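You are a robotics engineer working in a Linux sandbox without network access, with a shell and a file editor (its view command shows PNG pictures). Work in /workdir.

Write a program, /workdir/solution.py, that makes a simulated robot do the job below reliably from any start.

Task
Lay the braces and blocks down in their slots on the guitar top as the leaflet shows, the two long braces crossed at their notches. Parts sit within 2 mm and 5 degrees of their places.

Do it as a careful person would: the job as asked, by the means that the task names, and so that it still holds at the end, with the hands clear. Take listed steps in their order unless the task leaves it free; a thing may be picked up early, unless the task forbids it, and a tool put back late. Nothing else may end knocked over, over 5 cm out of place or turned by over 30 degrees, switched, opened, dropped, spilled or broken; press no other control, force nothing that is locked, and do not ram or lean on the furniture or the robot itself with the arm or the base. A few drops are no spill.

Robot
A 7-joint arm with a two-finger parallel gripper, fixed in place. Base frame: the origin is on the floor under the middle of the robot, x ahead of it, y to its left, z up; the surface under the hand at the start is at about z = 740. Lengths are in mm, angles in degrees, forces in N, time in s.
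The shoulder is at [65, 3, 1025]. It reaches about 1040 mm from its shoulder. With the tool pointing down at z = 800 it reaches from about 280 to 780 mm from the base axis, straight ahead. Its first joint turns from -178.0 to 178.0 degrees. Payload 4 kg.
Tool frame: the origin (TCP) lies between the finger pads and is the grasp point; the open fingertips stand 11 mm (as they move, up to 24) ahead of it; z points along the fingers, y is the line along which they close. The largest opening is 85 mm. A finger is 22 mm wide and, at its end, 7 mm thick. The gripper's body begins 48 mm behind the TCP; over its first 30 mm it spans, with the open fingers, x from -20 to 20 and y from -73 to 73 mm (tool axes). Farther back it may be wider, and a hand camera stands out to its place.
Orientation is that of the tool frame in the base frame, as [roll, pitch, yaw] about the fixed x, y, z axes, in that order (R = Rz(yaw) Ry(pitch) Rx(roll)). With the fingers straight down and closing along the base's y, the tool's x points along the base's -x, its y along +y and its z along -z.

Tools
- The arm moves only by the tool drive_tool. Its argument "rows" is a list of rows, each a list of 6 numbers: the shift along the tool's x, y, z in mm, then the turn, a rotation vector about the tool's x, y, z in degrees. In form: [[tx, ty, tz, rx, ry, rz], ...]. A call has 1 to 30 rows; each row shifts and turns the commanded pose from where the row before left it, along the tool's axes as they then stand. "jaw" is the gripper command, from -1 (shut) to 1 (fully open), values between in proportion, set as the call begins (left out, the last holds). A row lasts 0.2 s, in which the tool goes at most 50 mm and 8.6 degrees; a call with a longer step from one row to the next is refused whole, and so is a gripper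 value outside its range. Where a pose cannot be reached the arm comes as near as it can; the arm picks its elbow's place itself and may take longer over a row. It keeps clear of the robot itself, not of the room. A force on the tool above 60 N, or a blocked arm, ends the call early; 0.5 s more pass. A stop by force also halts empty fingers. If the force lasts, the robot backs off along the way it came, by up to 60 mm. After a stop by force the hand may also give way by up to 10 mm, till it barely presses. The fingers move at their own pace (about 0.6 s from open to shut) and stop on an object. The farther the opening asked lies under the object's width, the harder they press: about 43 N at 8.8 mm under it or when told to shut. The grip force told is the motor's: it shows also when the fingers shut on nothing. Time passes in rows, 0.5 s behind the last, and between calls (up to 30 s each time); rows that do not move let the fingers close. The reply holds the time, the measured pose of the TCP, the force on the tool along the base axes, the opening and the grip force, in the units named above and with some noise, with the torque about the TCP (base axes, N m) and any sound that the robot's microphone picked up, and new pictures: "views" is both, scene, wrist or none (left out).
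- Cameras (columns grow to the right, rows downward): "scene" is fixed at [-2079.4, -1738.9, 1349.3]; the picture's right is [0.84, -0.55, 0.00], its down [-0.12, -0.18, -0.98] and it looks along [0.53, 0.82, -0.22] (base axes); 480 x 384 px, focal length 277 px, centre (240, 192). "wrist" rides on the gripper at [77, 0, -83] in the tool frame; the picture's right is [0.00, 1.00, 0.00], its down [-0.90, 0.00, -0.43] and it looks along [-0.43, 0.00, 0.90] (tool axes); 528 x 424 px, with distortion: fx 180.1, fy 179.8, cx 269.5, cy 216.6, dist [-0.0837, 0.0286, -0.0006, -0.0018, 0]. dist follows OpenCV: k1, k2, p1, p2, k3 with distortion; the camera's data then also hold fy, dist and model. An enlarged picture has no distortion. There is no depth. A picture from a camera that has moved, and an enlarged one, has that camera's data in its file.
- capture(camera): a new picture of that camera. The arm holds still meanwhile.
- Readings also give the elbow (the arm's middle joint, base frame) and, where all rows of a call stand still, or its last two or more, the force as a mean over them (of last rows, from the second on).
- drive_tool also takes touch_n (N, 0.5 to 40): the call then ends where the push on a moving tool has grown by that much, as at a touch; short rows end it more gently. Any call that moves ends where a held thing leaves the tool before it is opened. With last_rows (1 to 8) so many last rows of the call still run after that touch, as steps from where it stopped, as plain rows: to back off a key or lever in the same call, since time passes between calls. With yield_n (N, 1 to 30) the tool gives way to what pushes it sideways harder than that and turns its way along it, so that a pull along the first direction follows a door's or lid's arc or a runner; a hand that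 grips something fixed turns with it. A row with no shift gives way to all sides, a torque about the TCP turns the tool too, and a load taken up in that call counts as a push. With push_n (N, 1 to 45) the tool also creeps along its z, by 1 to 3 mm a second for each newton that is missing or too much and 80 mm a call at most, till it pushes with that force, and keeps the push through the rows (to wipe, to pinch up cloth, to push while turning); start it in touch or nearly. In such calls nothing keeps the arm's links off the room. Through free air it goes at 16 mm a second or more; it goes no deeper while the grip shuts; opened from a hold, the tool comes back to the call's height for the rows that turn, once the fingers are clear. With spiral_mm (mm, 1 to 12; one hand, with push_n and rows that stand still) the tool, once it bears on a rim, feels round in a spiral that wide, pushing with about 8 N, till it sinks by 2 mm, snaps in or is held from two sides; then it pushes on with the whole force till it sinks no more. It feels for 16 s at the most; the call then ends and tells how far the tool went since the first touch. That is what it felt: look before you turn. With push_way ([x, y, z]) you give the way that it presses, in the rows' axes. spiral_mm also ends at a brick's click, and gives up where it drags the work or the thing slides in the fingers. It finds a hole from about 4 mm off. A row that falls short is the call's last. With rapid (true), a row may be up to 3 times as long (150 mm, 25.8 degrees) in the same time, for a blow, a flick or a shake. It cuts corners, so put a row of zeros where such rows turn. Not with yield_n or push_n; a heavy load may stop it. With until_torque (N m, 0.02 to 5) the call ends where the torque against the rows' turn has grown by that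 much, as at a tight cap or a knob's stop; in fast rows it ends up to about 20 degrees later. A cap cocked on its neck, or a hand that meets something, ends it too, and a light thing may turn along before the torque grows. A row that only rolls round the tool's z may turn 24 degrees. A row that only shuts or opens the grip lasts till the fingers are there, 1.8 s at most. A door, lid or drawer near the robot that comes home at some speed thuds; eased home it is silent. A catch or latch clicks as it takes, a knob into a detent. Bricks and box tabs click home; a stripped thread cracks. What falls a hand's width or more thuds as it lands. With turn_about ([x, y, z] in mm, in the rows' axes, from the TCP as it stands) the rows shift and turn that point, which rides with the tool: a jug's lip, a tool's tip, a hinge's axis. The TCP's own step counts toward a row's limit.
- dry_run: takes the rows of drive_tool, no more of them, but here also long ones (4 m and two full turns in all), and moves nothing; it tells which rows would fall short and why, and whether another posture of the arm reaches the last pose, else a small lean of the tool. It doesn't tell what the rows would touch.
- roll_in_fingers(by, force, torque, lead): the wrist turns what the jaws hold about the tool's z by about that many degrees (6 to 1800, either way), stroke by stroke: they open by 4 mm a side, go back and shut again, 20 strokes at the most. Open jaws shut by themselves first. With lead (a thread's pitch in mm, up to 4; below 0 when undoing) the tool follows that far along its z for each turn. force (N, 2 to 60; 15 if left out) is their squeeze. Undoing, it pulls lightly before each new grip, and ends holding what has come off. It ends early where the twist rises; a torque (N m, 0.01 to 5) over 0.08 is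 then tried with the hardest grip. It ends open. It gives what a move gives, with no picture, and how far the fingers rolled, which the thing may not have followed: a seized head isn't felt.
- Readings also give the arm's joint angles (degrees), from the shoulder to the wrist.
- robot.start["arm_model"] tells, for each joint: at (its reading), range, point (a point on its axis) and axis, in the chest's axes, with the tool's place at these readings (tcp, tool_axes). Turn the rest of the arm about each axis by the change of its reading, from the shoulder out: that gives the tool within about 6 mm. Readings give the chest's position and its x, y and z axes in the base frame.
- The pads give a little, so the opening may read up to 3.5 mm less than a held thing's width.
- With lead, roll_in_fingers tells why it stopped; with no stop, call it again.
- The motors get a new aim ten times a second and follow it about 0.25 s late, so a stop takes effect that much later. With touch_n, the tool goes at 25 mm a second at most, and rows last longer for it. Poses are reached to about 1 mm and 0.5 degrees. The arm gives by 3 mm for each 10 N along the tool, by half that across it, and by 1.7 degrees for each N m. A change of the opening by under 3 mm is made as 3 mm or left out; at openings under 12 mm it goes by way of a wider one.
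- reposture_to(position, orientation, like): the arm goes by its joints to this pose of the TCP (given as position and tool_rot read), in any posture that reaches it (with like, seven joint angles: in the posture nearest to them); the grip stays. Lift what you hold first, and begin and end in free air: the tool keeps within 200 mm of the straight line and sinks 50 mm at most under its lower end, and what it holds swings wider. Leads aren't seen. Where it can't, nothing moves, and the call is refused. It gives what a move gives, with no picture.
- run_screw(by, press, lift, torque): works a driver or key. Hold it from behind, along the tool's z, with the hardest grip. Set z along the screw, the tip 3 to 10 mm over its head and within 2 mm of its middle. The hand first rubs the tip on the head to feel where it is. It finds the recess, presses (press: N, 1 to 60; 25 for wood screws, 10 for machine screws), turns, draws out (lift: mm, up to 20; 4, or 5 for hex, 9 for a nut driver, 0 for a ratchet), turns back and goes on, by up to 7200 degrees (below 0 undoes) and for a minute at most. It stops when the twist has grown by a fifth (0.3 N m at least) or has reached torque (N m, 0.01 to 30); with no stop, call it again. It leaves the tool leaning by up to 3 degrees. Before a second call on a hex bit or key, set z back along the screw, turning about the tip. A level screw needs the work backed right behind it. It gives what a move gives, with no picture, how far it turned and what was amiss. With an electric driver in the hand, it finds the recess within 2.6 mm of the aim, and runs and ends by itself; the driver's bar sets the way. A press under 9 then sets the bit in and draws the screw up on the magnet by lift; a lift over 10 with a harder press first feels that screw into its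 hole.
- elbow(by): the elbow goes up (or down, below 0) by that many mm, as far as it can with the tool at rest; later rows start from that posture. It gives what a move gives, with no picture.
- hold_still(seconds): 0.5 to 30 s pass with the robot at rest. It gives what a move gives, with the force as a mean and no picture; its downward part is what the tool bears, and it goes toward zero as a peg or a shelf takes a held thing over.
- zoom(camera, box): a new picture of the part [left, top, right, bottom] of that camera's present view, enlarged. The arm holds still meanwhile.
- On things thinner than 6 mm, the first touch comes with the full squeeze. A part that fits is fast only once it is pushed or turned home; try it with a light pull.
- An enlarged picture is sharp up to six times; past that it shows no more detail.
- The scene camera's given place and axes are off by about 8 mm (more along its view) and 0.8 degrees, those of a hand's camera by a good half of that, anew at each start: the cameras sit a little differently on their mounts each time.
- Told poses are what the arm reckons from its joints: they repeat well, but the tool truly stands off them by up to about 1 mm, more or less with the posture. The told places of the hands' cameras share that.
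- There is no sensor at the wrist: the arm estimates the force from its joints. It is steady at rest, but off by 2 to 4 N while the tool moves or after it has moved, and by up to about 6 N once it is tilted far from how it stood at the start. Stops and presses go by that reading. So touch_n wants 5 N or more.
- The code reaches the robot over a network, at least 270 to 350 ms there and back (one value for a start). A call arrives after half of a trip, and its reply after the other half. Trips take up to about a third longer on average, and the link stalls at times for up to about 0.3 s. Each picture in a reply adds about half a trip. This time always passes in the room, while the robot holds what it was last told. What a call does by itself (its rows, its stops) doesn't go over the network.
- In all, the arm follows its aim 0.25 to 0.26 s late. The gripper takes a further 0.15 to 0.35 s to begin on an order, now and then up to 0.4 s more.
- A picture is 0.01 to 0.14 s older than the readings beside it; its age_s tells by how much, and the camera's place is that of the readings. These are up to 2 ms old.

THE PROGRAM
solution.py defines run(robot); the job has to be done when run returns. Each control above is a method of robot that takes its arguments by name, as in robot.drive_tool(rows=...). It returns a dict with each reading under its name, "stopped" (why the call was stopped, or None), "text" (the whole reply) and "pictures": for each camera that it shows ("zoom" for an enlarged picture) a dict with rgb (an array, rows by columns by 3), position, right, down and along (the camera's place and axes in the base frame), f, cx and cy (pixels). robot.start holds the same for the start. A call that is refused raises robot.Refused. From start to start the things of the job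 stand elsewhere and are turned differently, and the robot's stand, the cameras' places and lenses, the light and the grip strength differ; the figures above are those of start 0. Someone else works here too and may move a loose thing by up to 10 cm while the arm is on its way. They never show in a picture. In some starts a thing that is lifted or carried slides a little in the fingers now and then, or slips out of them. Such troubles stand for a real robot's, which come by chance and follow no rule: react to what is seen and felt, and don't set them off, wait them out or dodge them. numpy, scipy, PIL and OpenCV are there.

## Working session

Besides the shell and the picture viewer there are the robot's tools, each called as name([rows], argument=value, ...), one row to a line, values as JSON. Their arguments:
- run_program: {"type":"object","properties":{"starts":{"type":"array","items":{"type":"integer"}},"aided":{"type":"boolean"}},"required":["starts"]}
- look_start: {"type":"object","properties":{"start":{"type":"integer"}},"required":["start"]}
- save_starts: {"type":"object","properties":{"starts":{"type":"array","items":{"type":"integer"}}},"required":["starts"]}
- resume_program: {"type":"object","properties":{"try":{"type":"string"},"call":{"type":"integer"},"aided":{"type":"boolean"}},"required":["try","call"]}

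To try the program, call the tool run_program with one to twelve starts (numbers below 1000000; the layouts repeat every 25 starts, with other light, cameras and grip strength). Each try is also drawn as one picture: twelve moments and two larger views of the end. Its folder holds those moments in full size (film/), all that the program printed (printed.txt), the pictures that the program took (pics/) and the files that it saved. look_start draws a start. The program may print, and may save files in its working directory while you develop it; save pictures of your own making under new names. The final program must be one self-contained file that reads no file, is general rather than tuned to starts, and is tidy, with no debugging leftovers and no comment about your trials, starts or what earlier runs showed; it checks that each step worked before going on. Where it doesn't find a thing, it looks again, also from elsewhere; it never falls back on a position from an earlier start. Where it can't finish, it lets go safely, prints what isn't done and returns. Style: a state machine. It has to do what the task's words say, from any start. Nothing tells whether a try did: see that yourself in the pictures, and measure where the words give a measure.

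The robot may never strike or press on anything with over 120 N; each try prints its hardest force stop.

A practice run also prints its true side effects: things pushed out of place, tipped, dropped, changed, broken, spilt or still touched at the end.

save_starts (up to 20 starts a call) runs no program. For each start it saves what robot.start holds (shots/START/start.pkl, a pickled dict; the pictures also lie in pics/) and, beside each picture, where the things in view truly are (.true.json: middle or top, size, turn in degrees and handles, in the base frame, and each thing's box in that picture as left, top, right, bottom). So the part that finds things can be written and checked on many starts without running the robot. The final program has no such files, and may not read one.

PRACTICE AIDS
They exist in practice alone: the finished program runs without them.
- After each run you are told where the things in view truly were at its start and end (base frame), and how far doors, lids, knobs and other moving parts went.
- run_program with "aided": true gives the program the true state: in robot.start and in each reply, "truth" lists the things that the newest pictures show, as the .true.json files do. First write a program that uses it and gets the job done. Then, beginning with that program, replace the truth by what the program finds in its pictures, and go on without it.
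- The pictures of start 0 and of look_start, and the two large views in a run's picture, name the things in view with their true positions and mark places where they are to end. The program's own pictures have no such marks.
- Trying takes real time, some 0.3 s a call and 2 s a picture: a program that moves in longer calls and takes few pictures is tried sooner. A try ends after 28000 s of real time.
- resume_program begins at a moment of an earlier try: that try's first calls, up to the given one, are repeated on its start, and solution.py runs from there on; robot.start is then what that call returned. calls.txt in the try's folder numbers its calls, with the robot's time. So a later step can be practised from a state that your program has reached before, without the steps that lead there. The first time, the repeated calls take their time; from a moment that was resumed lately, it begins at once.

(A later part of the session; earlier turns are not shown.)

```bash
cd /workdir/dev; cat p1_geo.py p2b_fit.py p3_arm.py
```

```text
"""Lay the braces and blocks into the template on the guitar top, in the leaflet's order.

The hand camera is calibrated on the template.  Each part is then found on the bench, gripped,
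measured in the fingers, lined up over its slot, felt home, let go and looked at again.
Lengths are in mm, angles in degrees, poses are 4 x 4 matrices in the base frame.
"""
import collections
import contextlib
import functools
import itertools

import cv2
import numpy as np
from scipy.ndimage import gaussian_filter1d, map_coordinates
from scipy.spatial import ConvexHull
from scipy.spatial.transform import Rotation

# ------------------------------------------------------------------ the kit
# Board frame: origin on the bench under the mat's middle, x away from the robot, y to the neck.
BENCH_Z = 740.0
BOARD_HALF, BOARD_SHIFT, BOARD_TOP = (162.0, 224.5), 3.0, 12.0
MAT_TOP, SLOT_DEPTH, SLOT_PLAY = 18.7, 3.7, 0.8
SLOT_FLOOR = MAT_TOP - SLOT_DEPTH
MAT_OUTLINE = [(-202.5, 0), (-200, 36), (-190, 75), (-170, 107), (-150, 123), (-120, 136),
               (-90, 140), (-60, 138), (-30, 130), (0, 117), (30, 104), (55, 100), (80, 102),
               (110, 106), (135, 108), (160, 102), (180, 87), (195, 66), (203, 42), (206, 0)]
SOUND_HOLE = (0.0, 82.0, 41.0)
NOTCH_AT, NOTCH_WIDTH = 15.0, 10.8
REST_HEIGHT = 10.0
LEAFLET_HALF, LEAFLET_RIDGE, LEAFLET_HEIGHT = (96.5, 210.0), 48.0, 265.0

# kind: length, width, height, length and end height of the scallops, colour
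KINDS = {
    "flat strip": (130, 16, 8, 0, 0, "light"),
    "square cleat": (17, 17, 7, 0, 0, "dark"),
    "bridge plate": (74, 22, 4, 0, 0, "dark"),
    "short brace": (46, 7, 11, 13.8, 4.7, "light"),
    "thick brace": (190, 12, 17, 45, 4.7, "light"),
    "tone bar": (125, 8, 13, 37.5, 4.7, "light"),
    "long lower brace": (290, 9, 16, 45, 4.7, "light"),
    "long upper brace": (290, 9, 16, 45, 4.7, "light"),
    "tail block": (62, 15, 40, 0, 0, "dark"),
    "neck block": (55, 28, 40, 0, 0, "dark"),
}
LOWER, UPPER, PLATE = "long lower brace", "long upper brace", "bridge plate"

# The slots in the leaflet's order: kind, x, y, heading (for a long brace, towards its notch).
SLOTS = [
    ("flat strip", 0.0, 162.0, 0), ("square cleat", -62.1, -162.8, 45), (PLATE, 0.0, -61.6, 0),
    ("short brace", -52.0, 103.3, 90), ("short brace", 52.0, 103.3, 90),
    ("short brace", -71.0, -20.6, -42), ("short brace", 71.0, -20.6, 42),
    ("short brace", -103.1, -58.6, -42), ("short brace", 103.1, -58.6, 42),
    ("thick brace", 0.0, 138.1, 0), ("tone bar", 18.0, -108.7, -24), ("tone bar", -4.0, -142.7, -24),
    (LOWER, 10.1, -7.9, 132), (UPPER, -10.1, -7.9, 48),
    ("tail block", 0.0, -188.7, 0), ("neck block", 0.0, 189.7, 0),
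]

# ------------------------------------------------------------------ the robot
UPPER_ARM, FOREARM, HAND_LENGTH = 421.0, 314.4, 309.5
CAMERA_PLACE, CAMERA_TILT = (76.7, 0.0, -83.5), 25.5
FINGER_HALF, FINGER_THICK = 11.0, 7.5
PICTURE_SIZE = (528, 424)
RELEASE = 6.0


# ------------------------------------------------------------------ poses
def pose(place=(0, 0, 0), yaw=0.0, pitch=0.0, roll=0.0):
    angles = np.radians([yaw, pitch, roll])
    (cy, cp, cr), (sy, sp, sr) = np.cos(angles), np.sin(angles)
    return np.array([[cy * cp, cy * sp * sr - sy * cr, cy * sp * cr + sy * sr, place[0]],
                     [sy * cp, sy * sp * sr + cy * cr, sy * sp * cr - cy * sr, place[1]],
                     [-sp, cp * sr, cp * cr, place[2]], [0, 0, 0, 1]])


def twist(six):
    """The pose for a shift and a rotation vector."""
    out = np.eye(4)
    out[:3, :3] = cv2.Rodrigues(np.radians(np.asarray(six[3:6], float)))[0]
    out[:3, 3] = six[:3]
    return out


def untwist(T):
    return np.r_[T[:3, 3], Rotation.from_matrix(T[:3, :3]).as_rotvec(degrees=True)]


def inv(T):
    return np.linalg.inv(T)


def apply(T, points):
    return np.asarray(points, float) @ T[:3, :3].T + T[:3, 3]


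def heading(T):
    return float(np.degrees(np.arctan2(T[1, 0], T[0, 0])))


def wrap(angle, period=360.0):
    return (angle + period / 2) % period - period / 2


def shifted(T, by):
    out = T.copy()
    out[:3, 3] += by
    return out


def raised(T, by):
    return shifted(T, (0, 0, by))


def moved(T, six):
    """T shifted along, and turned about its own origin in, the base axes."""
    out = shifted(T, six[:3])
    out[:3, :3] = twist(six)[:3, :3] @ T[:3, :3]
    return out


FLIP = np.diag([1.0, -1.0, -1.0, 1.0])
MOUNT = pose(CAMERA_PLACE, pitch=-CAMERA_TILT) @ pose(yaw=90)


def hand(place, yaw, lean=0.0, roll=0.0):
    """Fingers down, the camera on the side `yaw`; they lean towards that side by `lean`."""
    return pose(place, yaw, -lean, roll) @ FLIP


def hand_angles(T):
    yaw, pitch, roll = Rotation.from_matrix((T @ FLIP)[:3, :3]).as_euler("ZYX", degrees=True)
    return yaw, -pitch, roll


def aimed(target, yaw, lean, distance):
    """The hand's pose that has `target` on the camera's axis at that distance."""
    T = hand((0, 0, 0), yaw, lean)
    return shifted(T, np.asarray(target, float) - apply(T @ MOUNT, (0, 0, distance)))


def tip_length(opening):
    return float(np.interp(opening, [0, 13, 26, 43, 65, 85], [24.3, 24.4, 24.0, 22.3, 18.1, 11.2]))


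def solve(residuals, x0, sigma, prior=None, scale=1.0, rounds=4):
    """Robust Gauss-Newton; x is drawn towards `prior` with the spreads `sigma`."""
    x, sigma = np.array(x0, float), np.asarray(sigma, float)
    prior = np.zeros_like(x) if prior is None else prior
    for _ in range(rounds):
        r = residuals(x)
        J = np.stack([(residuals(x + d) - r) / 0.01 for d in 0.01 * np.eye(len(x))], 1)
        w = 1 / (1 + (r / scale) ** 2) / scale ** 2
        x -= np.linalg.solve(J.T @ (J * w[:, None]) + np.diag(sigma ** -2.0),
                             J.T @ (w * r) + (x - prior) / sigma ** 2)
    return x


# ------------------------------------------------------------------ solids
def corners(low, high):
    return np.array(list(itertools.product(*zip(low, high))), float)


class Shape:
    """A profile in x and z, drawn out along y.  The origin is the middle of its foot."""

    def __init__(self, kind):
        self.length, self.width, self.height, scallop, end, colour = KINDS[kind]
        self.dark, self.scalloped = colour == "dark", scallop > 0
        half, top = self.length / 2, self.height
        rise = [(half - scallop * t, end + (top - end) * t ** 1.5) for t in np.linspace(0, 1, 5)]
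        rise = rise if scallop else [(half, top)]
        left, right = NOTCH_AT - NOTCH_WIDTH / 2, NOTCH_AT + NOTCH_WIDTH / 2
        under = [(left, 0), (left, top / 2), (right, top / 2), (right, 0)] if kind == UPPER else []
        over = [(right, top), (right, top / 2), (left, top / 2), (left, top)] if kind == LOWER else []
        self.profile = np.array([(-half, 0)] + under + [(half, 0)] + rise + over
                                + [(-x, z) for x, z in rise[::-1]], float)
        self.rise = np.array(rise[::-1]).T
        self.size = np.array([self.length, self.width, self.height], float)
        self.corners = corners((-half, -self.width / 2, 0), (half, self.width / 2, top))
        sides = [np.insert(self.profile, 1, s * self.width / 2, axis=1) for s in (-1, 1)]
        count = len(self.profile)
        self.faces = sides + [np.array([sides[0][i - 1], sides[0][i], sides[1][i], sides[1][i - 1]])
                              for i in range(count)]
        self.vertices = np.vstack(sides)
        self._sample_edges(sides)

    def top(self, x):
        return float(np.interp(abs(x), *self.rise))

    def _sample_edges(self, sides):
        """Points on the convex edges, each with its direction and its two faces' normals."""
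        steps = np.roll(sides[0], -1, 0) - sides[0]
        normals = np.cross((0, -1, 0), steps) * -1
        normals /= np.linalg.norm(normals, axis=1)[:, None]
        edges = []
        for i, normal in enumerate(normals):
            for side, sign in zip(sides, (-1, 1)):
                edges.append((side[i], side[i] + steps[i], normal, (0, sign, 0)))
            if normals[i - 1] @ steps[i] < -0.2 * np.linalg.norm(steps[i]):
                edges.append((sides[0][i], sides[1][i], normals[i - 1], normal))
        rows = []
        for a, b, first, second in edges:
            length = np.linalg.norm(b - a)
            count = int(np.ceil(length / (1.0 if length < 30 else 2.5)))
            rows += [np.r_[a + (b - a) * t / length, (b - a) / length, first, second]
                     for t in (np.arange(count) + 0.5) * length / count if 0.7 < t < length - 0.7]
        self.points, self.tangents, self.first, self.second = np.split(np.array(rows), 4, axis=1)


SHAPES = {kind: Shape(kind) for kind in KINDS}
REST_BARS = [corners((x - 5, -17, 0), (x + 5, 17, REST_HEIGHT)) for x in (-22.5, 22.5)]
REST_BARS.append(corners((-22, -10, 0), (22, 10, 4)))
LEAFLET = np.vstack([corners((-LEAFLET_HALF[0], -LEAFLET_HALF[1], 0), (*LEAFLET_HALF, 4)),
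                     corners((LEAFLET_RIDGE, -LEAFLET_HALF[1], 0), (LEAFLET_RIDGE + 10, LEAFLET_HALF[1], LEAFLET_HEIGHT))])


def finger_solids(opening, margin=0.0):
    """The gripper as convex point sets in the tool frame."""
    tip, gap, m = tip_length(opening), opening / 2, margin
    solids = [corners((-20 - m, -45 - m, -85), (20 + m, 45 + m, -48 + m))]
    for s in (-1, 1):
        solids.append(corners((-FINGER_HALF - m, s * (gap - m), tip - 40),
                              (FINGER_HALF + m, s * (gap + FINGER_THICK + m), tip + m)))
        solids.append(corners((-FINGER_HALF - m, s * (gap + 3), tip - 20), (FINGER_HALF + m, s * (gap + 14.3), tip - 5.5)))
        solids.append(np.vstack([
            corners((-14 - m, s * (gap + 3 - m), tip - 24), (14 + m, s * (gap + 14.3 + m), tip - 16 + m)),
            corners((-20 - m, s * (gap + 1 - m), tip - 50), (20 + m, s * (gap + 30 + m), tip - 38)),
            corners((-20 - m, s * 5, -85), (20 + m, s * (max(gap + 32, 58) + m), -70))]))
    return solids


# ------------------------------------------------------------------ a part in a picture
FIXED = 1e-3


def outline(view, kind, T, hidden, above=-1.0):
    """The part's silhouette, where the view shows it: part points, pixels, normals, scale."""
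    shape = SHAPES[kind]
    sight = apply(inv(T), view.eye) - shape.points
    rim = ((sight * shape.first).sum(1) > 0) != ((sight * shape.second).sum(1) > 0)
    rim &= shape.points[:, 2] > above
    points, turn = shape.points[rim], T[:3, :3].T
    pixels, normals, zoom = view.edge_frames(apply(T, points), shape.tangents[rim] @ turn,
                                             (shape.first + shape.second)[rim] @ turn)
    keep = view.inside(pixels, 5) & ~view.lookup(view.paint_part(kind, T), pixels + 3 * normals)
    keep &= ~view.lookup(hidden, pixels + 2 * normals) & ~view.lookup(hidden, pixels - normals)
    return points[keep], pixels[keep], normals[keep], zoom[keep]


def fit_part(sights, kind, T, sigma, reaches, above=-1.0):
    """Pull the part's silhouette onto the edges of wood.  `sights` holds (view, hidden) pairs.

    Gives the pose, and the share of the silhouette that has an edge on it."""
    x, share = np.zeros(6), 0.0
    for reach in reaches:
        marks, total = [], 0
        for view, hidden in sights:
            points, pixels, normals, zoom = outline(view, kind, T @ twist(x), hidden, above)
            total += len(points)
            if len(points):
                offset, steep = view.find_edges(view.warm, pixels, normals, np.maximum(reach * zoom, 2.0))
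                pixels = pixels + normals * offset[:, None]
                good = (steep > max(1.5, 0.2 * np.median(steep))) & ~view.lookup(hidden, pixels + 2 * normals)
                marks.append((view, points[good], pixels[good], normals[good], zoom[good]))

        def residuals(y):
            at = T @ twist(y)
            return np.concatenate([((view.project(apply(at, points)) - pixels) * normals).sum(1)
                                   / np.maximum(1.0, 0.25 * zoom) for view, points, pixels, normals, zoom in marks])

        if sum(len(m[1]) for m in marks) < 8:
            return T, 0.0
        x = solve(residuals, x, sigma, scale=0.7 * reach, rounds=3)
        share = float((np.abs(residuals(x)) < 1.6).sum() / total)
    return T @ twist(x), share


# ------------------------------------------------------------------ the arm
class Blocked(Exception):
    """A move that cannot be made, or that was stopped on its way."""


class Arm:
    """Moves the tool to poses, and keeps track of the pose that is commanded."""

    def __init__(self, robot):
        self.robot = robot
        self.shoulder = np.array(robot.start["chest position"], float)
        self.shoulder[:2] += robot.start["arm_model"]["point"][0][:2]
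        self.mount_error = np.zeros(6)
        self.biases = []
        self.note(robot.start)
        self.command = self.tool

    def note(self, reply):
        self.reply, self.opening = reply, float(reply["opening"])
        roll, pitch, yaw = reply["tool_rot"]
        bias = np.mean(self.biases[-12:], 0) if self.biases else 0.0
        self.tool = pose(np.array(reply["position"], float) + bias, yaw, pitch, roll)
        return reply

    # -------------------------------------------------------------- reach
    def bearing(self, T):
        wrist = apply(T, (0, 0, -HAND_LENGTH)) - self.shoulder
        return float(np.degrees(np.arctan2(wrist[1], wrist[0])))

    def joints(self, T):
        """Stretch from shoulder to wrist, and the last two joints, with the elbow up."""
        wrist = T[:3, 3] - HAND_LENGTH * T[:3, 2] - self.shoulder
        stretch, out = np.linalg.norm(wrist), np.hypot(wrist[0], wrist[1])
        dip = np.arccos(np.clip((stretch ** 2 + FOREARM ** 2 - UPPER_ARM ** 2) / (2 * stretch * FOREARM), -1, 1))
        slope = np.arctan2(wrist[2], out) - dip
        forearm = np.r_[wrist[:2] / out * np.cos(slope), np.sin(slope)] @ T[:3, :3]
        return stretch, np.degrees(np.arccos(forearm[2])), np.degrees(np.arctan2(forearm[1], forearm[0]))

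    def reaches(self, T, slack=0.0):
        stretch, bend, spin = self.joints(T)
        return 255 + slack < stretch < 729 - slack and 8 < bend < 114 - slack / 3 and abs(spin) < 166 - slack

    # -------------------------------------------------------------- moves
    def path(self, goals, speed=45.0, start=None, turn=8.0):
        """Poses one row apart through the goals, never turning the wrist through its stop."""
        def numbers(T):
            yaw, lean, roll = hand_angles(T)
            return np.r_[T[:3, 3], self.bearing(T) + wrap(yaw - self.bearing(T)), lean, roll]

        poses, here = [], numbers(self.command if start is None else start)
        for goal in goals:
            change = numbers(goal) - here
            if np.abs(change).max() < 0.2 and goal is not goals[-1]:
                continue
            need = max(np.linalg.norm(change[:3]) / speed, np.abs(change[3:]).sum() / turn, 1e-6)
            ramp = np.arange(1, int(np.ceil(need)) + (3 if need > 1 else 1))
            steps = np.minimum(np.minimum(ramp, ramp[::-1]), 2.0)
            for part in np.cumsum(steps) / steps.sum():
                at = here + change * part
                poses.append(hand(at[:3], *at[3:]))
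            here = here + change
        return poses

    def rows(self, poses):
        chain = [self.command] + list(poses)
        return [untwist(inv(a) @ b).round(4).tolist() for a, b in zip(chain, chain[1:])]

    def drive(self, poses, **options):
        """Run the poses as rows.  Tells whether the robot ended the call early."""
        for first in range(0, len(poses), 30):
            chunk = poses[first:first + 30]
            reply = self.note(self.robot.drive_tool(rows=self.rows(chunk), **options))
            self.command = self.tool if reply["stopped"] else chunk[-1]
            if reply["stopped"]:
                return True
        return False

    def move(self, *goals, speed=45.0, **options):
        """Go through free air.  Raises Blocked where the arm does not get there."""
        poses = self.path(goals, speed)
        for first in range(0, len(poses), 30):
            chunk = poses[first:first + 30]
            stopped = self.drive(chunk, **options)
            miss = untwist(inv(chunk[-1]) @ self.tool)
            self.command = self.tool
            if stopped or np.linalg.norm(miss[:3]) > 15 or np.linalg.norm(miss[3:]) > 3:
                raise Blocked(self.reply["stopped"] or "the arm fell short of a pose")

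    def trust(self, share):
        """Take that share of the difference between command and reading for a lasting one."""
        self.command = self.command @ twist(share * untwist(inv(self.command) @ self.tool))

    def descend(self, goal, heights):
        """Come down on the goal by stages, averaging out the arm's errors.  Tells of a touch."""
        for stage, height in enumerate(heights):
            if self.feel(raised(goal, height), 7, 5):
                return True
            self.trust(1 / (stage + 1))
        return False

    def set_jaws(self, opening, rows=2):
        self.drive([self.command] * rows, jaw=jaw_for(opening))

    def feel(self, goal, force=6.0, step=2.0):
        """Creep to the goal, and tell whether a touch ended that."""
        return self.drive(self.path([goal], step), touch_n=force)

    def unwind(self, T):
        """Go by the joints to T, into the posture with the elbow up and the wrist mid-range."""
        roll, pitch, yaw = Rotation.from_matrix(T[:3, :3]).as_euler("xyz", degrees=True)
        like = [self.bearing(T), 15, 0, 85, 0, 75, float(self.joints(T)[2])]
        self.note(self.robot.reposture_to(position=T[:3, 3].tolist(), orientation=[roll, pitch, yaw], like=like))
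        self.command = self.tool

    # -------------------------------------------------------------- pictures
    def look(self, points=None, box=None):
        """An enlarged picture that takes in these points, or this box of the camera's view."""
        if points is not None:
            pixels = View(dict(self.robot.start["pictures"]["wrist"], rgb=np.zeros((2, 2, 3))), 0, np.zeros(6)
                          ).project(points, self.tool @ MOUNT @ twist(self.mount_error))
            box = np.r_[pixels.min(0), pixels.max(0)]
        size = np.array(PICTURE_SIZE, float)
        low, high = np.clip(box[:2], 0, size), np.clip(box[2:], 0, size)
        half = size * np.clip(((high - low) / size).max(), 1 / 6, 1) / 2
        middle = np.clip((low + high) / 2, half, size - half)
        reply = self.robot.zoom(camera="wrist", box=[int(round(v)) for v in np.r_[middle - half, middle + half]])
        view = View(reply["pictures"]["zoom"], self.opening, self.mount_error)
        self.biases.append(view.tool[:3, 3] - np.array(self.reply["position"], float))
        self.tool = view.tool
        return view


def jaw_for(opening):
    return float(np.clip(opening / 42.5 - 1, -1, 1))
```

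```bash
cd /workdir/dev; cat p2_vis.py p4_scene.py
```

```text
# ------------------------------------------------------------------ pictures
class View:
    """A picture of the hand camera, with the camera's pose corrected by `mount_error`."""

    def __init__(self, picture, opening, mount_error):
        self.rgb = np.asarray(picture["rgb"], np.float32)
        self.focal = np.array([picture["f"], picture.get("fy", picture["f"])], float)
        self.centre = np.array([picture["cx"], picture["cy"]], float) - 0.5
        self.dist = np.asarray(picture.get("dist", np.zeros(5)), float)
        u, _, vt = np.linalg.svd(np.array([picture[k] for k in ("right", "down", "along")], float).T)
        told = np.eye(4)
        told[:3, :3], told[:3, 3] = u @ vt, picture["position"]
        self.tool, self.opening = told @ inv(MOUNT), opening
        self.correct(mount_error)
        red, green, blue = np.moveaxis(cv2.GaussianBlur(self.rgb, (0, 0), 0.8), 2, 0)
        self.warm, self.yellow = red - green, red - blue
        self.woodiness = self.warm / (red + green + 10)
        self.blueness = (blue - np.maximum(red, green)) / (blue + green + 10)
        self.brightness, self.dark = green, 2 * self.warm > self.yellow

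    def correct(self, mount_error):
        self.camera = self.tool @ MOUNT @ twist(mount_error)
        self.eye = self.camera[:3, 3]

    def displace(self, by):
        self.tool, self.camera = by @ self.tool, by @ self.camera
        self.eye = self.camera[:3, 3]

    def project(self, points, camera=None):
        camera = self.camera if camera is None else camera
        local = (np.asarray(points, float) - camera[:3, 3]) @ camera[:3, :3]
        flat = local[..., :2] / np.maximum(local[..., 2:], 2.0)
        if self.dist.any():
            k1, k2, p1, p2 = self.dist[:4]
            x, y = flat[..., 0], flat[..., 1]
            r = np.minimum(x * x + y * y, 5.0)
            gain = 1 + k1 * r + k2 * r * r
            flat = np.stack([x * gain + 2 * p1 * x * y + p2 * (r + 2 * x * x),
                             y * gain + 2 * p2 * x * y + p1 * (r + 2 * y * y)], -1)
        return np.clip(flat * self.focal + self.centre, -2e4, 2e4)

    def onto_level(self, pixels, z):
        """Where the rays of these pixels meet the height z."""
        flat = (np.asarray(pixels, float).reshape(-1, 2) - self.centre) / self.focal
        if self.dist.any():
            flat = cv2.undistortPoints(flat[:, None], np.eye(3), self.dist)[:, 0]
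        rays = np.c_[flat, np.ones(len(flat))] @ self.camera[:3, :3].T
        return self.eye + rays * ((z - self.eye[2]) / np.minimum(rays[:, 2:], -0.05))

    def on_level(self, z):
        rows, cols = self.warm.shape
        return self.onto_level(np.stack(np.meshgrid(np.arange(cols), np.arange(rows)), -1), z)

    def inside(self, pixels, margin=0.0):
        rows, cols = self.warm.shape
        return ((pixels >= margin) & (pixels <= np.array([cols, rows]) - 1 - margin)).all(-1)

    def faces(self, points):
        """Whether a solid lies ahead of the camera."""
        return ((points - self.eye) @ self.camera[:3, 2]).mean() > 10

    def sample(self, image, pixels):
        return map_coordinates(image, [pixels[..., 1], pixels[..., 0]], order=1, mode="nearest")

    def lookup(self, mask, pixels):
        rows, cols = mask.shape
        at = np.clip(np.rint(pixels), 0, (cols - 1, rows - 1)).astype(int)
        return mask[at[..., 1], at[..., 0]]

    def paint(self, solids=(), faces=(), grow=0):
        """The mask of convex point sets and of flat polygons, given in the base frame."""
        mask = np.zeros(self.warm.shape, np.uint8)
        for points in solids:
            if self.dist.any():
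                points = (points[:, None] + (points[None] - points[:, None])
                          * np.array([0, 0.25, 0.5])[:, None, None, None]).reshape(-1, 3)
            hull = cv2.convexHull(np.rint(self.project(points) * 16).astype(np.int32))
            cv2.fillConvexPoly(mask, hull, 1, cv2.LINE_8, 4)
        for points in faces:
            cv2.fillPoly(mask, [np.rint(self.project(points) * 16).astype(np.int32)], 1, cv2.LINE_8, 4)
        if grow:
            mask = cv2.dilate(mask, np.ones((2 * grow + 1,) * 2, np.uint8))
        return mask > 0

    def paint_part(self, kind, T, grow=0):
        return self.paint(faces=[apply(T, face) for face in SHAPES[kind].faces], grow=grow)

    def fingers(self, margin=2.0):
        return self.paint([apply(self.tool, s) for s in finger_solids(self.opening, margin)])

    def edge_frames(self, points, tangents, outwards):
        """Pixels of edge points, their outward normals and the pixels per mm across the edge."""
        pixels = self.project(points)
        along = self.project(points + 0.1 * tangents) - pixels
        normals = along[:, ::-1] * (1, -1) / (np.linalg.norm(along, axis=1)[:, None] + 1e-9)
        side = ((self.project(points + 0.1 * outwards) - pixels) * normals).sum(1)
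        zoom = self.focal[0] / np.maximum((points - self.eye) @ self.camera[:3, 2], 2.0)
        return pixels, normals * np.where(side < 0, -1, 1)[:, None], zoom

    def find_edges(self, image, pixels, normals, reach):
        """The steepest fall of `image` along each normal: how far off it is, and how steep."""
        span = float(np.max(reach)) + 3
        steps = np.arange(-span, span + 0.25, 0.5)
        line = pixels[:, None] + normals[:, None] * steps[:, None]
        aside = normals[:, None, ::-1] * (1.5, -1.5)
        profile = sum(self.sample(image, line + k * aside) for k in (-1, 0, 1)) / 3
        fall = -2 * gaussian_filter1d(profile, 1.6, order=1, axis=1, mode="nearest")
        peak = (fall >= np.roll(fall, 1, 1)) & (fall > np.roll(fall, -1, 1))
        nearness = 1 - 0.5 * (steps / reach[:, None]) ** 2
        rated = np.where(peak & (nearness >= 0.5), fall * nearness, 0)
        best, rows = np.clip(rated.argmax(1), 1, len(steps) - 2), np.arange(len(pixels))
        a, b, c = fall[rows, best - 1], fall[rows, best], fall[rows, best + 1]
        offset = steps[best] + 0.5 * np.clip(0.5 * (a - c) / np.minimum(a - 2 * b + c, -1e-6), -1, 1)
        return offset, np.where(rated[rows, best] > 0, b, 0)


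# ------------------------------------------------------------------ the template in a picture
def slot_pose(board, slot):
    _, x, y, angle = SLOTS[slot]
    return board @ pose((x, y, SLOT_FLOOR), angle)


def slot_outline(slot):
    return apply(slot_pose(np.eye(4), slot), SHAPES[SLOTS[slot][0]].corners[[0, 2, 6, 4]])


def slot_rims():
    """Points on the slots' rims in the board frame, with direction, outward normal and slot."""
    rows = []
    for slot, (kind, *_) in enumerate(SLOTS):
        T, half = slot_pose(np.eye(4), slot), SHAPES[kind].size[:2] / 2 + SLOT_PLAY
        for axis, sign in itertools.product((0, 1), (-1, 1)):
            out, along, span = sign * np.eye(3)[axis], np.eye(3)[1 - axis], half[1 - axis] - 2
            for t in np.linspace(-span, span, max(4, int(span * 0.7))):
                if kind not in (LOWER, UPPER) or axis == 0 or abs(t - NOTCH_AT) > 9:
                    point = apply(T, out * half[axis] + along * t + (0, 0, SLOT_DEPTH))
                    rows.append(np.r_[point, T[:3, :3] @ along, T[:3, :3] @ out, slot])
    rows = np.array(rows)
    return rows[:, :3], rows[:, 3:6], rows[:, 6:9], rows[:, 9].astype(int)


RIM, RIM_ALONG, RIM_OUT, RIM_SLOT = slot_rims()
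MAT_POLYGON = np.array([(x, y, MAT_TOP) for y, x in MAT_OUTLINE]
                       + [(-x, y, MAT_TOP) for y, x in MAT_OUTLINE[-2:0:-1]])
MAT_BOUTS = [MAT_POLYGON[MAT_POLYGON[:, 1] <= 55], MAT_POLYGON[MAT_POLYGON[:, 1] >= 55]]
BOARD_BOX = corners((-BOARD_HALF[0], BOARD_SHIFT - BOARD_HALF[1], 0),
                    (BOARD_HALF[0], BOARD_SHIFT + BOARD_HALF[1], BOARD_TOP))


def rim_marks(view, board, hidden, reach):
    """The floors' borders that the view shows: board points, found pixels, normals, share found."""
    far_wall = ((apply(inv(board), view.eye) - RIM) * RIM_OUT).sum(1) < 0
    points = RIM - np.outer(far_wall, (0, 0, SLOT_DEPTH))
    turn = board[:3, :3].T
    pixels, normals, zoom = view.edge_frames(apply(board, points), RIM_ALONG @ turn, RIM_OUT @ turn)
    seen = view.inside(pixels, 6) & ~view.lookup(hidden, pixels)
    seen &= (view.eye[2] - board[2, 3]) > 0.45 * np.linalg.norm(apply(board, points) - view.eye, axis=1)
    points, pixels, normals, zoom = points[seen], pixels[seen], normals[seen], zoom[seen]
    if len(points) < 10:
        return points[:0], pixels[:0], normals[:0], 0.0
    offset, steep = view.find_edges(view.yellow, pixels, normals, np.maximum(reach * zoom, 1.5))
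    pixels = pixels + normals * offset[:, None]
    beyond = pixels + normals * np.maximum(2.5, 1.2 * zoom)[:, None]
    good = (steep > max(3.0, 0.3 * np.median(steep))) & (view.sample(view.yellow, beyond) < 0)
    return points[good], pixels[good], normals[good], float(good.mean())


def blue_patch(view):
    """The points of the largest blue patch at the mat's height, and whether it is seen whole."""
    fingers = view.fingers(4)
    blue = (view.blueness > 0.05) & (view.brightness > 35) & ~fingers
    blue = cv2.morphologyEx(blue.astype(np.uint8), cv2.MORPH_OPEN, np.ones((3, 3), np.uint8))
    blue = cv2.morphologyEx(blue, cv2.MORPH_CLOSE, np.ones((15, 15), np.uint8))
    best = None
    for outline in cv2.findContours(blue, cv2.RETR_EXTERNAL, cv2.CHAIN_APPROX_NONE)[0]:
        points = view.onto_level(outline[:, 0], BENCH_Z + MAT_TOP)[:, :2].astype(np.float32)
        area = cv2.contourArea(points)
        if 15e3 < area < 140e3 and np.hypot(*points.mean(0)) < 950 and (best is None or area > best[0]):
            best = area, points
    return None if best is None else best[1]


def place_template(view, guess, shift, turn):
    """The board's pose near `guess` at which the mat and its slots match the view best."""
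    grid = np.stack(np.meshgrid(np.arange(-280, 281, 2.0), np.arange(-280, 281, 2.0), indexing="ij"), -1)
    pixels = view.project(apply(guess, np.dstack([grid, np.full(grid.shape[:2], MAT_TOP)])))
    known = view.inside(pixels) & ~view.lookup(view.fingers(4), pixels)
    seen = np.where(known, np.clip(view.sample(view.blueness, pixels) / 0.08, -1, 1), 0).astype(np.float32)
    edge, best = int(shift / 2), (-np.inf, None)
    for angle in turn:
        T, model = pose(yaw=angle), np.zeros(seen.shape, np.float32)
        polygons = [(MAT_POLYGON * (1.15, 1.1, 1), -1.0), (MAT_POLYGON, 0.5)]
        polygons += [(slot_outline(slot), -2.0) for slot in range(len(SLOTS))]
        for points, value in polygons:
            cv2.fillPoly(model, [np.rint((apply(T, points)[:, 1::-1] + 280) * 8).astype(np.int32)],
                         value, cv2.LINE_8, 4)
        match = cv2.matchTemplate(cv2.copyMakeBorder(seen, *[edge] * 4, cv2.BORDER_CONSTANT), model, cv2.TM_CCORR)
        _, score, _, (col, row) = cv2.minMaxLoc(match)
        if score > best[0]:
            best = score, guess @ pose((2.0 * (row - edge), 2.0 * (col - edge), 0), angle)
    return best[1]


def calibrate(views, boards, level):
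    """The board's pose at this level and the camera's mount error, from rough board poses."""
    marks = []
    for view, board in zip(views, boards):
        view.correct(np.zeros(6))
        marks.append(register(view, board, view.fingers(6), (8, 8, 10, 1, 1, 2), (4, 3, 2, 1))[1])
    x = np.zeros(9 + 3 * len(views))

    def board_of(x):
        return boards[0] @ pose((x[6], x[7], level - boards[0][2, 3]), x[8])

    def residuals(x):
        out = []
        for i, (view, (points, pixels, normals, _)) in enumerate(zip(views, marks)):
            camera = shifted(view.tool @ MOUNT @ twist(x[:6]), x[9 + 3 * i:12 + 3 * i])
            out.append(((view.project(apply(board_of(x), points), camera) - pixels) * normals).sum(1))
        return np.concatenate(out)

    sigma = [10] * 3 + [1] * 3 + [30, 30, 5] + [0.08] * 3 * len(views)
    for scale in (10.0, 2.0, 0.6):
        x = solve(residuals, x, sigma, scale=scale, rounds=3)
    for view in views:
        view.correct(x[:6])
    good = min(m[3] for m in marks) > 0.6 and np.median(np.abs(residuals(x))) < 0.6
    return (board_of(x), x[:6]) if good else None


def register(view, board, hidden, sigma, reaches):
    """Where the board lies as this view sees it, with the marks that tell so."""
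    x, marks = np.zeros(6), None
    pivot = pose(view.onto_level(view.centre, board[2, 3] + MAT_TOP)[0])
    local = inv(pivot) @ board
    for reach in reaches:
        marks = points, pixels, normals, _ = rim_marks(view, moved(pivot, x) @ local, hidden, reach)
        if len(points) >= 10:
            x = solve(lambda y: ((view.project(apply(moved(pivot, y) @ local, points)) - pixels)
                                 * normals).sum(1), x, sigma, scale=0.6 * reach, rounds=3)
    return moved(pivot, x) @ local, marks




# ------------------------------------------------------------------ what lies on the bench
CELL = 1.5
GRID = np.stack(np.meshgrid(np.arange(-330, 620, CELL), np.arange(-760, 760, CELL), indexing="ij"), -1)


class Part:
    """A brace or block.  `doubt` names what is still to be looked at: its stance or its notch."""

    def __init__(self, kind, T, doubt=None):
        self.kind, self.pose, self.doubt = kind, T, doubt

    @property
    def shape(self):
        return SHAPES[self.kind]

    @property
    def middle(self):
        return apply(self.pose, (0, 0, self.shape.height / 2))

    def solid(self):
        return apply(self.pose, self.shape.vertices)


def bare_bench(view):
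    """The pixels that show the green bench."""
    green = (view.woodiness < -0.06) & (view.blueness < -0.02) & (view.brightness > 20)
    level = np.median(view.woodiness[green]) if green.mean() > 0.02 else -0.16
    return (view.woodiness < 0.25 * level + 0.01) & (view.woodiness < -0.02) & (view.blueness < 0)


@functools.lru_cache(maxsize=None)
def plain_map(own_slot):
    """The distance from the board's wood on a grid of millimetres round the board's middle."""
    plain = np.ones((600, 600), np.uint8)
    around = np.radians(np.arange(0, 360, 10))
    hole = SOUND_HOLE[:2] + SOUND_HOLE[2] * np.c_[np.cos(around), np.sin(around)]
    polygons = [(BOARD_BOX[[0, 2, 6, 4]] * 1.02, 0), (MAT_POLYGON * 0.985, 1), (hole, 0)]
    polygons += [(slot_outline(slot), 0) for slot in range(len(SLOTS)) if slot != own_slot]
    for points, value in polygons:
        cv2.fillPoly(plain, [np.rint((points[:, 1::-1] + 300) * 16).astype(np.int32)], value, cv2.LINE_8, 4)
    return cv2.distanceTransform(plain, cv2.DIST_L2, 3)


def match_footprint(worth, size):
    """The best place for a rectangle on a map of worths: score, cell, angle and the cells under it."""
    rows, cols = worth.shape
    spread, best = int(np.hypot(*size) / 2) + 1, (-np.inf, (0, 0), 0.0)
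    if size[0] > 1.8 * np.hypot(rows, cols):
        return (*best, np.zeros(worth.shape, bool))

    def footprint(along_rows, along_cols, angle):
        offsets = np.stack(np.meshgrid(along_rows, along_cols, indexing="ij"), -1)
        return (np.abs(offsets @ pose(yaw=angle)[:2, :2]) <= size / 2).all(-1)

    steps = np.arange(-spread, spread + 1)
    for angle in np.arange(0, 180, min(10.0, 200 / size[0])):
        model = footprint(steps, steps, angle).astype(np.float32)
        match = cv2.filter2D(worth, -1, model * size.prod() / model.sum(), borderType=cv2.BORDER_CONSTANT)
        _, score, _, (col, row) = cv2.minMaxLoc(cv2.blur(match, (3, 3)))
        best = max(best, (score, (row, col), angle))
    score, (row, col), angle = best
    return (*best, footprint(np.arange(rows) - row, np.arange(cols) - col, angle))


class Scene:
    """The board, the bench's bounds in the board frame, the leaflet and the parts."""

    def __init__(self, board):
        self.board, self.level = board, board[2, 3]
        self.bounds = self.leaflet = self.rest = None
        self.loose, self.laid = [], {}

    def parts(self, *without):
        return [p for p in self.loose + list(self.laid.values()) if p not in without]

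    def missing(self):
        """The kinds of which a part is neither laid nor known on the bench; long braces count alike."""
        def tally(kinds):
            return collections.Counter(LOWER if kind == UPPER else kind for kind in kinds)

        return sorted(tally(slot[0] for slot in SLOTS) - tally(part.kind for part in self.parts()))

    def fixtures(self):
        solids = [apply(self.board, BOARD_BOX)]
        solids += [apply(self.board, np.vstack([bout, bout * (1, 1, 0)])) for bout in MAT_BOUTS]
        solids += [] if self.leaflet is None else [apply(self.leaflet, LEAFLET)]
        return solids

    def rest_bars(self):
        return [] if self.rest is None else [apply(self.rest, bar) for bar in REST_BARS]

    def covered(self, view, *without, margin=2.0):
        """The pixels that the fingers, the plate's rest or known parts take up."""
        mask = view.paint([] if PLATE in self.missing() else self.rest_bars(), grow=2)
        for part in without:
            mask &= ~view.paint_part(part.kind, part.pose)
        mask |= view.fingers(margin)
        for part in self.parts(*without):
            if view.faces(part.solid()):
                mask |= view.paint_part(part.kind, part.pose, grow=2)
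        return mask

    def off_bench(self, view):
        """The pixels in which the bench cannot show."""
        mask = view.paint([s for s in self.fixtures() if view.faces(s)], grow=2)
        at = apply(inv(self.board), view.on_level(self.level))[:, :2]
        return mask | ~((at > self.bounds[0] + 3) & (at < self.bounds[1] - 3)).all(1).reshape(mask.shape)

    def plain(self, points, own_slot=None):
        """How far points at the mat's height keep off any wood of the board, in mm."""
        cells = np.rint(apply(inv(self.board), points)[:, :2] + 300).astype(int).clip(0, 599)
        return plain_map(own_slot)[cells[:, 0], cells[:, 1]]

    def wooden(self, view, own_slot=None):
        """The pixels in which wood of the board may show, against which a part does not stand out."""
        return (self.plain(view.on_level(self.level + MAT_TOP), own_slot) < 1.5).reshape(view.warm.shape)

    # -------------------------------------------------------------- the fixed things
    def votes(self, views, masks, height, cells=GRID):
        """For each cell of the grid at this height, how many views have it in their masks."""
        points = apply(self.board, np.dstack([cells, np.full(cells.shape[:2], height)]))
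        counts = np.zeros((len(masks[0]),) + cells.shape[:2], np.uint8)
        for view, own in zip(views, masks):
            pixels = view.project(points).astype(np.float32)
            for count, mask in zip(counts, own):
                count += cv2.remap(mask.astype(np.uint8), pixels, None, cv2.INTER_NEAREST)
        return counts

    def map_bench(self, views):
        """Find the bench's edges and the leaflet."""
        masks = [(bare_bench(view) & ~view.fingers(), ~view.fingers()) for view in views]
        green, seen = self.votes(views, masks, 0.0)
        bare = cv2.morphologyEx((green > 0).astype(np.uint8), cv2.MORPH_OPEN, np.ones((7, 7), np.uint8)) > 0
        spans = [np.flatnonzero(bare.sum(1 - axis) > 60)[[0, -1]] for axis in (0, 1)]
        self.bounds = np.array([GRID[i, j] for i, j in zip(*spans)])
        within = ((GRID > self.bounds[0]) & (GRID < self.bounds[1])).all(-1) & (GRID[..., 0] > BOARD_HALF[0] + 5)
        taken = np.where(within & (seen > 0), np.where(bare, -1.0, 1.0), 0.0).astype(np.float32)
        size, best = int(560 / CELL), (0.0, None)
        local = (np.stack(np.meshgrid(*[np.arange(size)] * 2, indexing="ij"), -1) - size // 2) * CELL
        for angle in np.arange(-30, 30.1, 1.0):
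            x, y = np.moveaxis(local @ pose(yaw=angle)[:2, :2], -1, 0)
            depth = np.minimum(x + LEAFLET_HALF[0], LEAFLET_HALF[1] - np.abs(y))
            model = (np.sign(depth) * (np.abs(depth) < 20) * (x < 40)).astype(np.float32)
            match = cv2.filter2D(taken, -1, model, borderType=cv2.BORDER_CONSTANT) / np.abs(model).sum()
            _, score, _, (col, row) = cv2.minMaxLoc(match)
            if score > max(best[0], 0.5):
                best = score, self.board @ pose((*GRID[row, col], 0), angle)
        self.leaflet = best[1]

    # -------------------------------------------------------------- the parts
    def evidence(self, view, *without):
        """The view, where it can tell nothing, where it shows wood and where the bare bench."""
        unknown = self.covered(view, *without) | self.off_bench(view)
        bare = bare_bench(view)
        return view, unknown, ~unknown & ~bare & (view.warm > 0), ~unknown & bare

    def judge(self, evidence, kind, T, reaches=(5, 3, 1.5), askew=False):
        """Fit a loose part: its pose, the area of wood that it explains, and its truth (0 to 1)."""
        shape = SHAPES[kind]
        evidence = [e for e in evidence if e[0].inside(e[0].project(apply(T, shape.points[::9]))).any()]
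        on_rest = kind == PLATE and T[2, 3] > self.level + 5 and PLATE in self.missing()

        def bars(view, T):
            return view.paint([apply(raised(T, -REST_HEIGHT), bar) for bar in REST_BARS] if on_rest else [])

        up = np.abs(T[2, :3]) > 0.8
        sights = [(view, unknown | bars(view, T) & ~view.paint_part(kind, T)) for view, unknown, _, _ in evidence]
        T, share = fit_part(sights, kind, T, np.where(np.r_[~up, up] | askew, 8, FIXED), reaches)
        right = wrong = 0.0
        for view, _, wood, bare in evidence:
            mask = view.paint_part(kind, T) | bars(view, T)
            area = (np.linalg.norm(T[:3, 3] - view.eye) / view.focal[0]) ** 2
            right, wrong = right + area * (mask & wood).sum(), wrong + area * (mask & bare).sum()
        return T, (right - wrong) * (0.5 + share), min(share + 0.3, 1.0) * right / (right + wrong + 1e-6)

    def restings(self, fallen):
        """The ways in which the missing parts may rest: kind, pose over the bench, size."""
        for kind in self.missing():
            shape, turns = SHAPES[kind], [np.eye(4)]
            if fallen:
                turns += [pose(roll=roll) for roll in ((90, -90, 180) if shape.scalloped else (90,))]
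                turns += [pose(pitch=90)] if "block" in kind else []
            for turn in turns:
                low, high = np.sort(apply(turn, shape.corners[[0, -1]]), 0)
                yield kind, shifted(turn, -np.r_[(low + high)[:2] / 2, low[2]]), high - low
            if kind == PLATE:
                yield kind, pose((0, 0, REST_HEIGHT)), shape.size + (0, 0, REST_HEIGHT)

    def guesses(self, views, masks, window, patch, fallen):
        """The parts and poses whose footprints fit into a patch of the grid, the fullest first."""
        cells, found = GRID[window], []
        wood, bare, dark = self.votes(views, masks, 3.0, cells)
        for kind, resting, size in self.restings(fallen):
            clear = bare + (0 if SHAPES[kind].scalloped else self.votes(views, masks, size[2] - 2, cells)[1])
            worth = np.where(clear > 0, -1.0, 1.0 * patch).astype(np.float32)
            score, cell, angle, under = match_footprint(worth, size[:2] / CELL)
            if score > 0.35 * size[:2].prod() / CELL ** 2 and (dark[under].sum() > 0.4 * wood[under].sum()) == SHAPES[kind].dark:
                found.append((score, kind, self.board @ pose((*cells[cell], 0), angle) @ resting))
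        found.sort(key=lambda guess: -guess[0])
        return [(kind, T) for score, kind, T in found if score > 0.3 * found[0][0]]

    def drop_moved(self, views):
        """Forget the loose parts whose places these views show without them."""
        for part in list(self.loose):
            points = apply(part.pose, part.shape.points[::5])
            showing = [view for view in views if view.faces(points) and view.inside(view.project(points), 8).mean() > 0.3]
            evidence = [self.evidence(view, part) for view in showing]
            if any((~view.lookup(unknown, view.project(points))).mean() > 0.3 for view, unknown, _, _ in evidence):
                T, _, truth = self.judge(evidence, part.kind, part.pose, reaches=(2, 1.5))
                if truth < 0.75 or np.linalg.norm(T[:3, 3] - part.pose[:3, 3]) > 3:
                    self.loose.remove(part)

    def find_parts(self, views, fallen, close=False):
        """Add the missing parts that explain the wood in these views.  They may have `fallen` over."""
        while self.missing():
            evidence, fits = [self.evidence(view) for view in views], []
            masks = [(wood, cv2.erode(bare.astype(np.uint8), np.ones((2, 2), np.uint8)), wood & view.dark)
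                     for view, _, wood, bare in evidence]
            wood, bare, _ = self.votes(views, masks, 3.0)
            _, labels, stats, _ = cv2.connectedComponentsWithStats(((wood > 0) & (bare == 0)).astype(np.uint8))
            for label in np.flatnonzero(stats[1:, 4] * CELL ** 2 > 80) + 1:
                left, top, width, height = stats[label, :4]
                window = np.s_[max(top - 8, 0):top + height + 8, max(left - 8, 0):left + width + 8]
                fits += self.best_fit(evidence, self.guesses(views, masks, window, labels[window] == label, fallen), fallen)
            if not fits:
                break
            for kind, T, _, _ in sorted(fits, key=lambda fit: -fit[3]):
                if kind in self.missing():
                    self.add(kind, T, "stance" if fallen and not close else None)

    def best_fit(self, evidence, guesses, fallen):
        """The fit that explains most, as a list of one or none.  A fallen part may lean on something."""
        fits = sorted(((kind, *self.judge(evidence, kind, T)) for kind, T in guesses), key=lambda fit: -fit[2])
        if fallen and fits and fits[0][3] < (0.8 if fits[0][0] == PLATE else 0.95):
            for kind, T, _, _ in fits[:3]:
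                T, area, truth = self.judge(evidence, kind, T, (6, 4, 3, 1.5), askew=True)
                if -2 < apply(T, SHAPES[kind].vertices)[:, 2].min() - self.level < 20:
                    fits.append((kind, T, area / 1.15, truth))
        return sorted((fit for fit in fits if fit[3] > 0.7), key=lambda fit: -fit[2])[:1]

    def add(self, kind, T, doubt):
        self.loose.append(Part(kind, T, doubt or ("notch" if kind == LOWER and T[2, 2] > 0.995 else None)))
        if kind == PLATE and T[2, 3] > self.level + 5:
            if self.rest is None or np.linalg.norm(self.rest[:2, 3] - T[:2, 3]) > 25:
                self.rest = pose((*T[:2, 3], self.level), heading(T))
```

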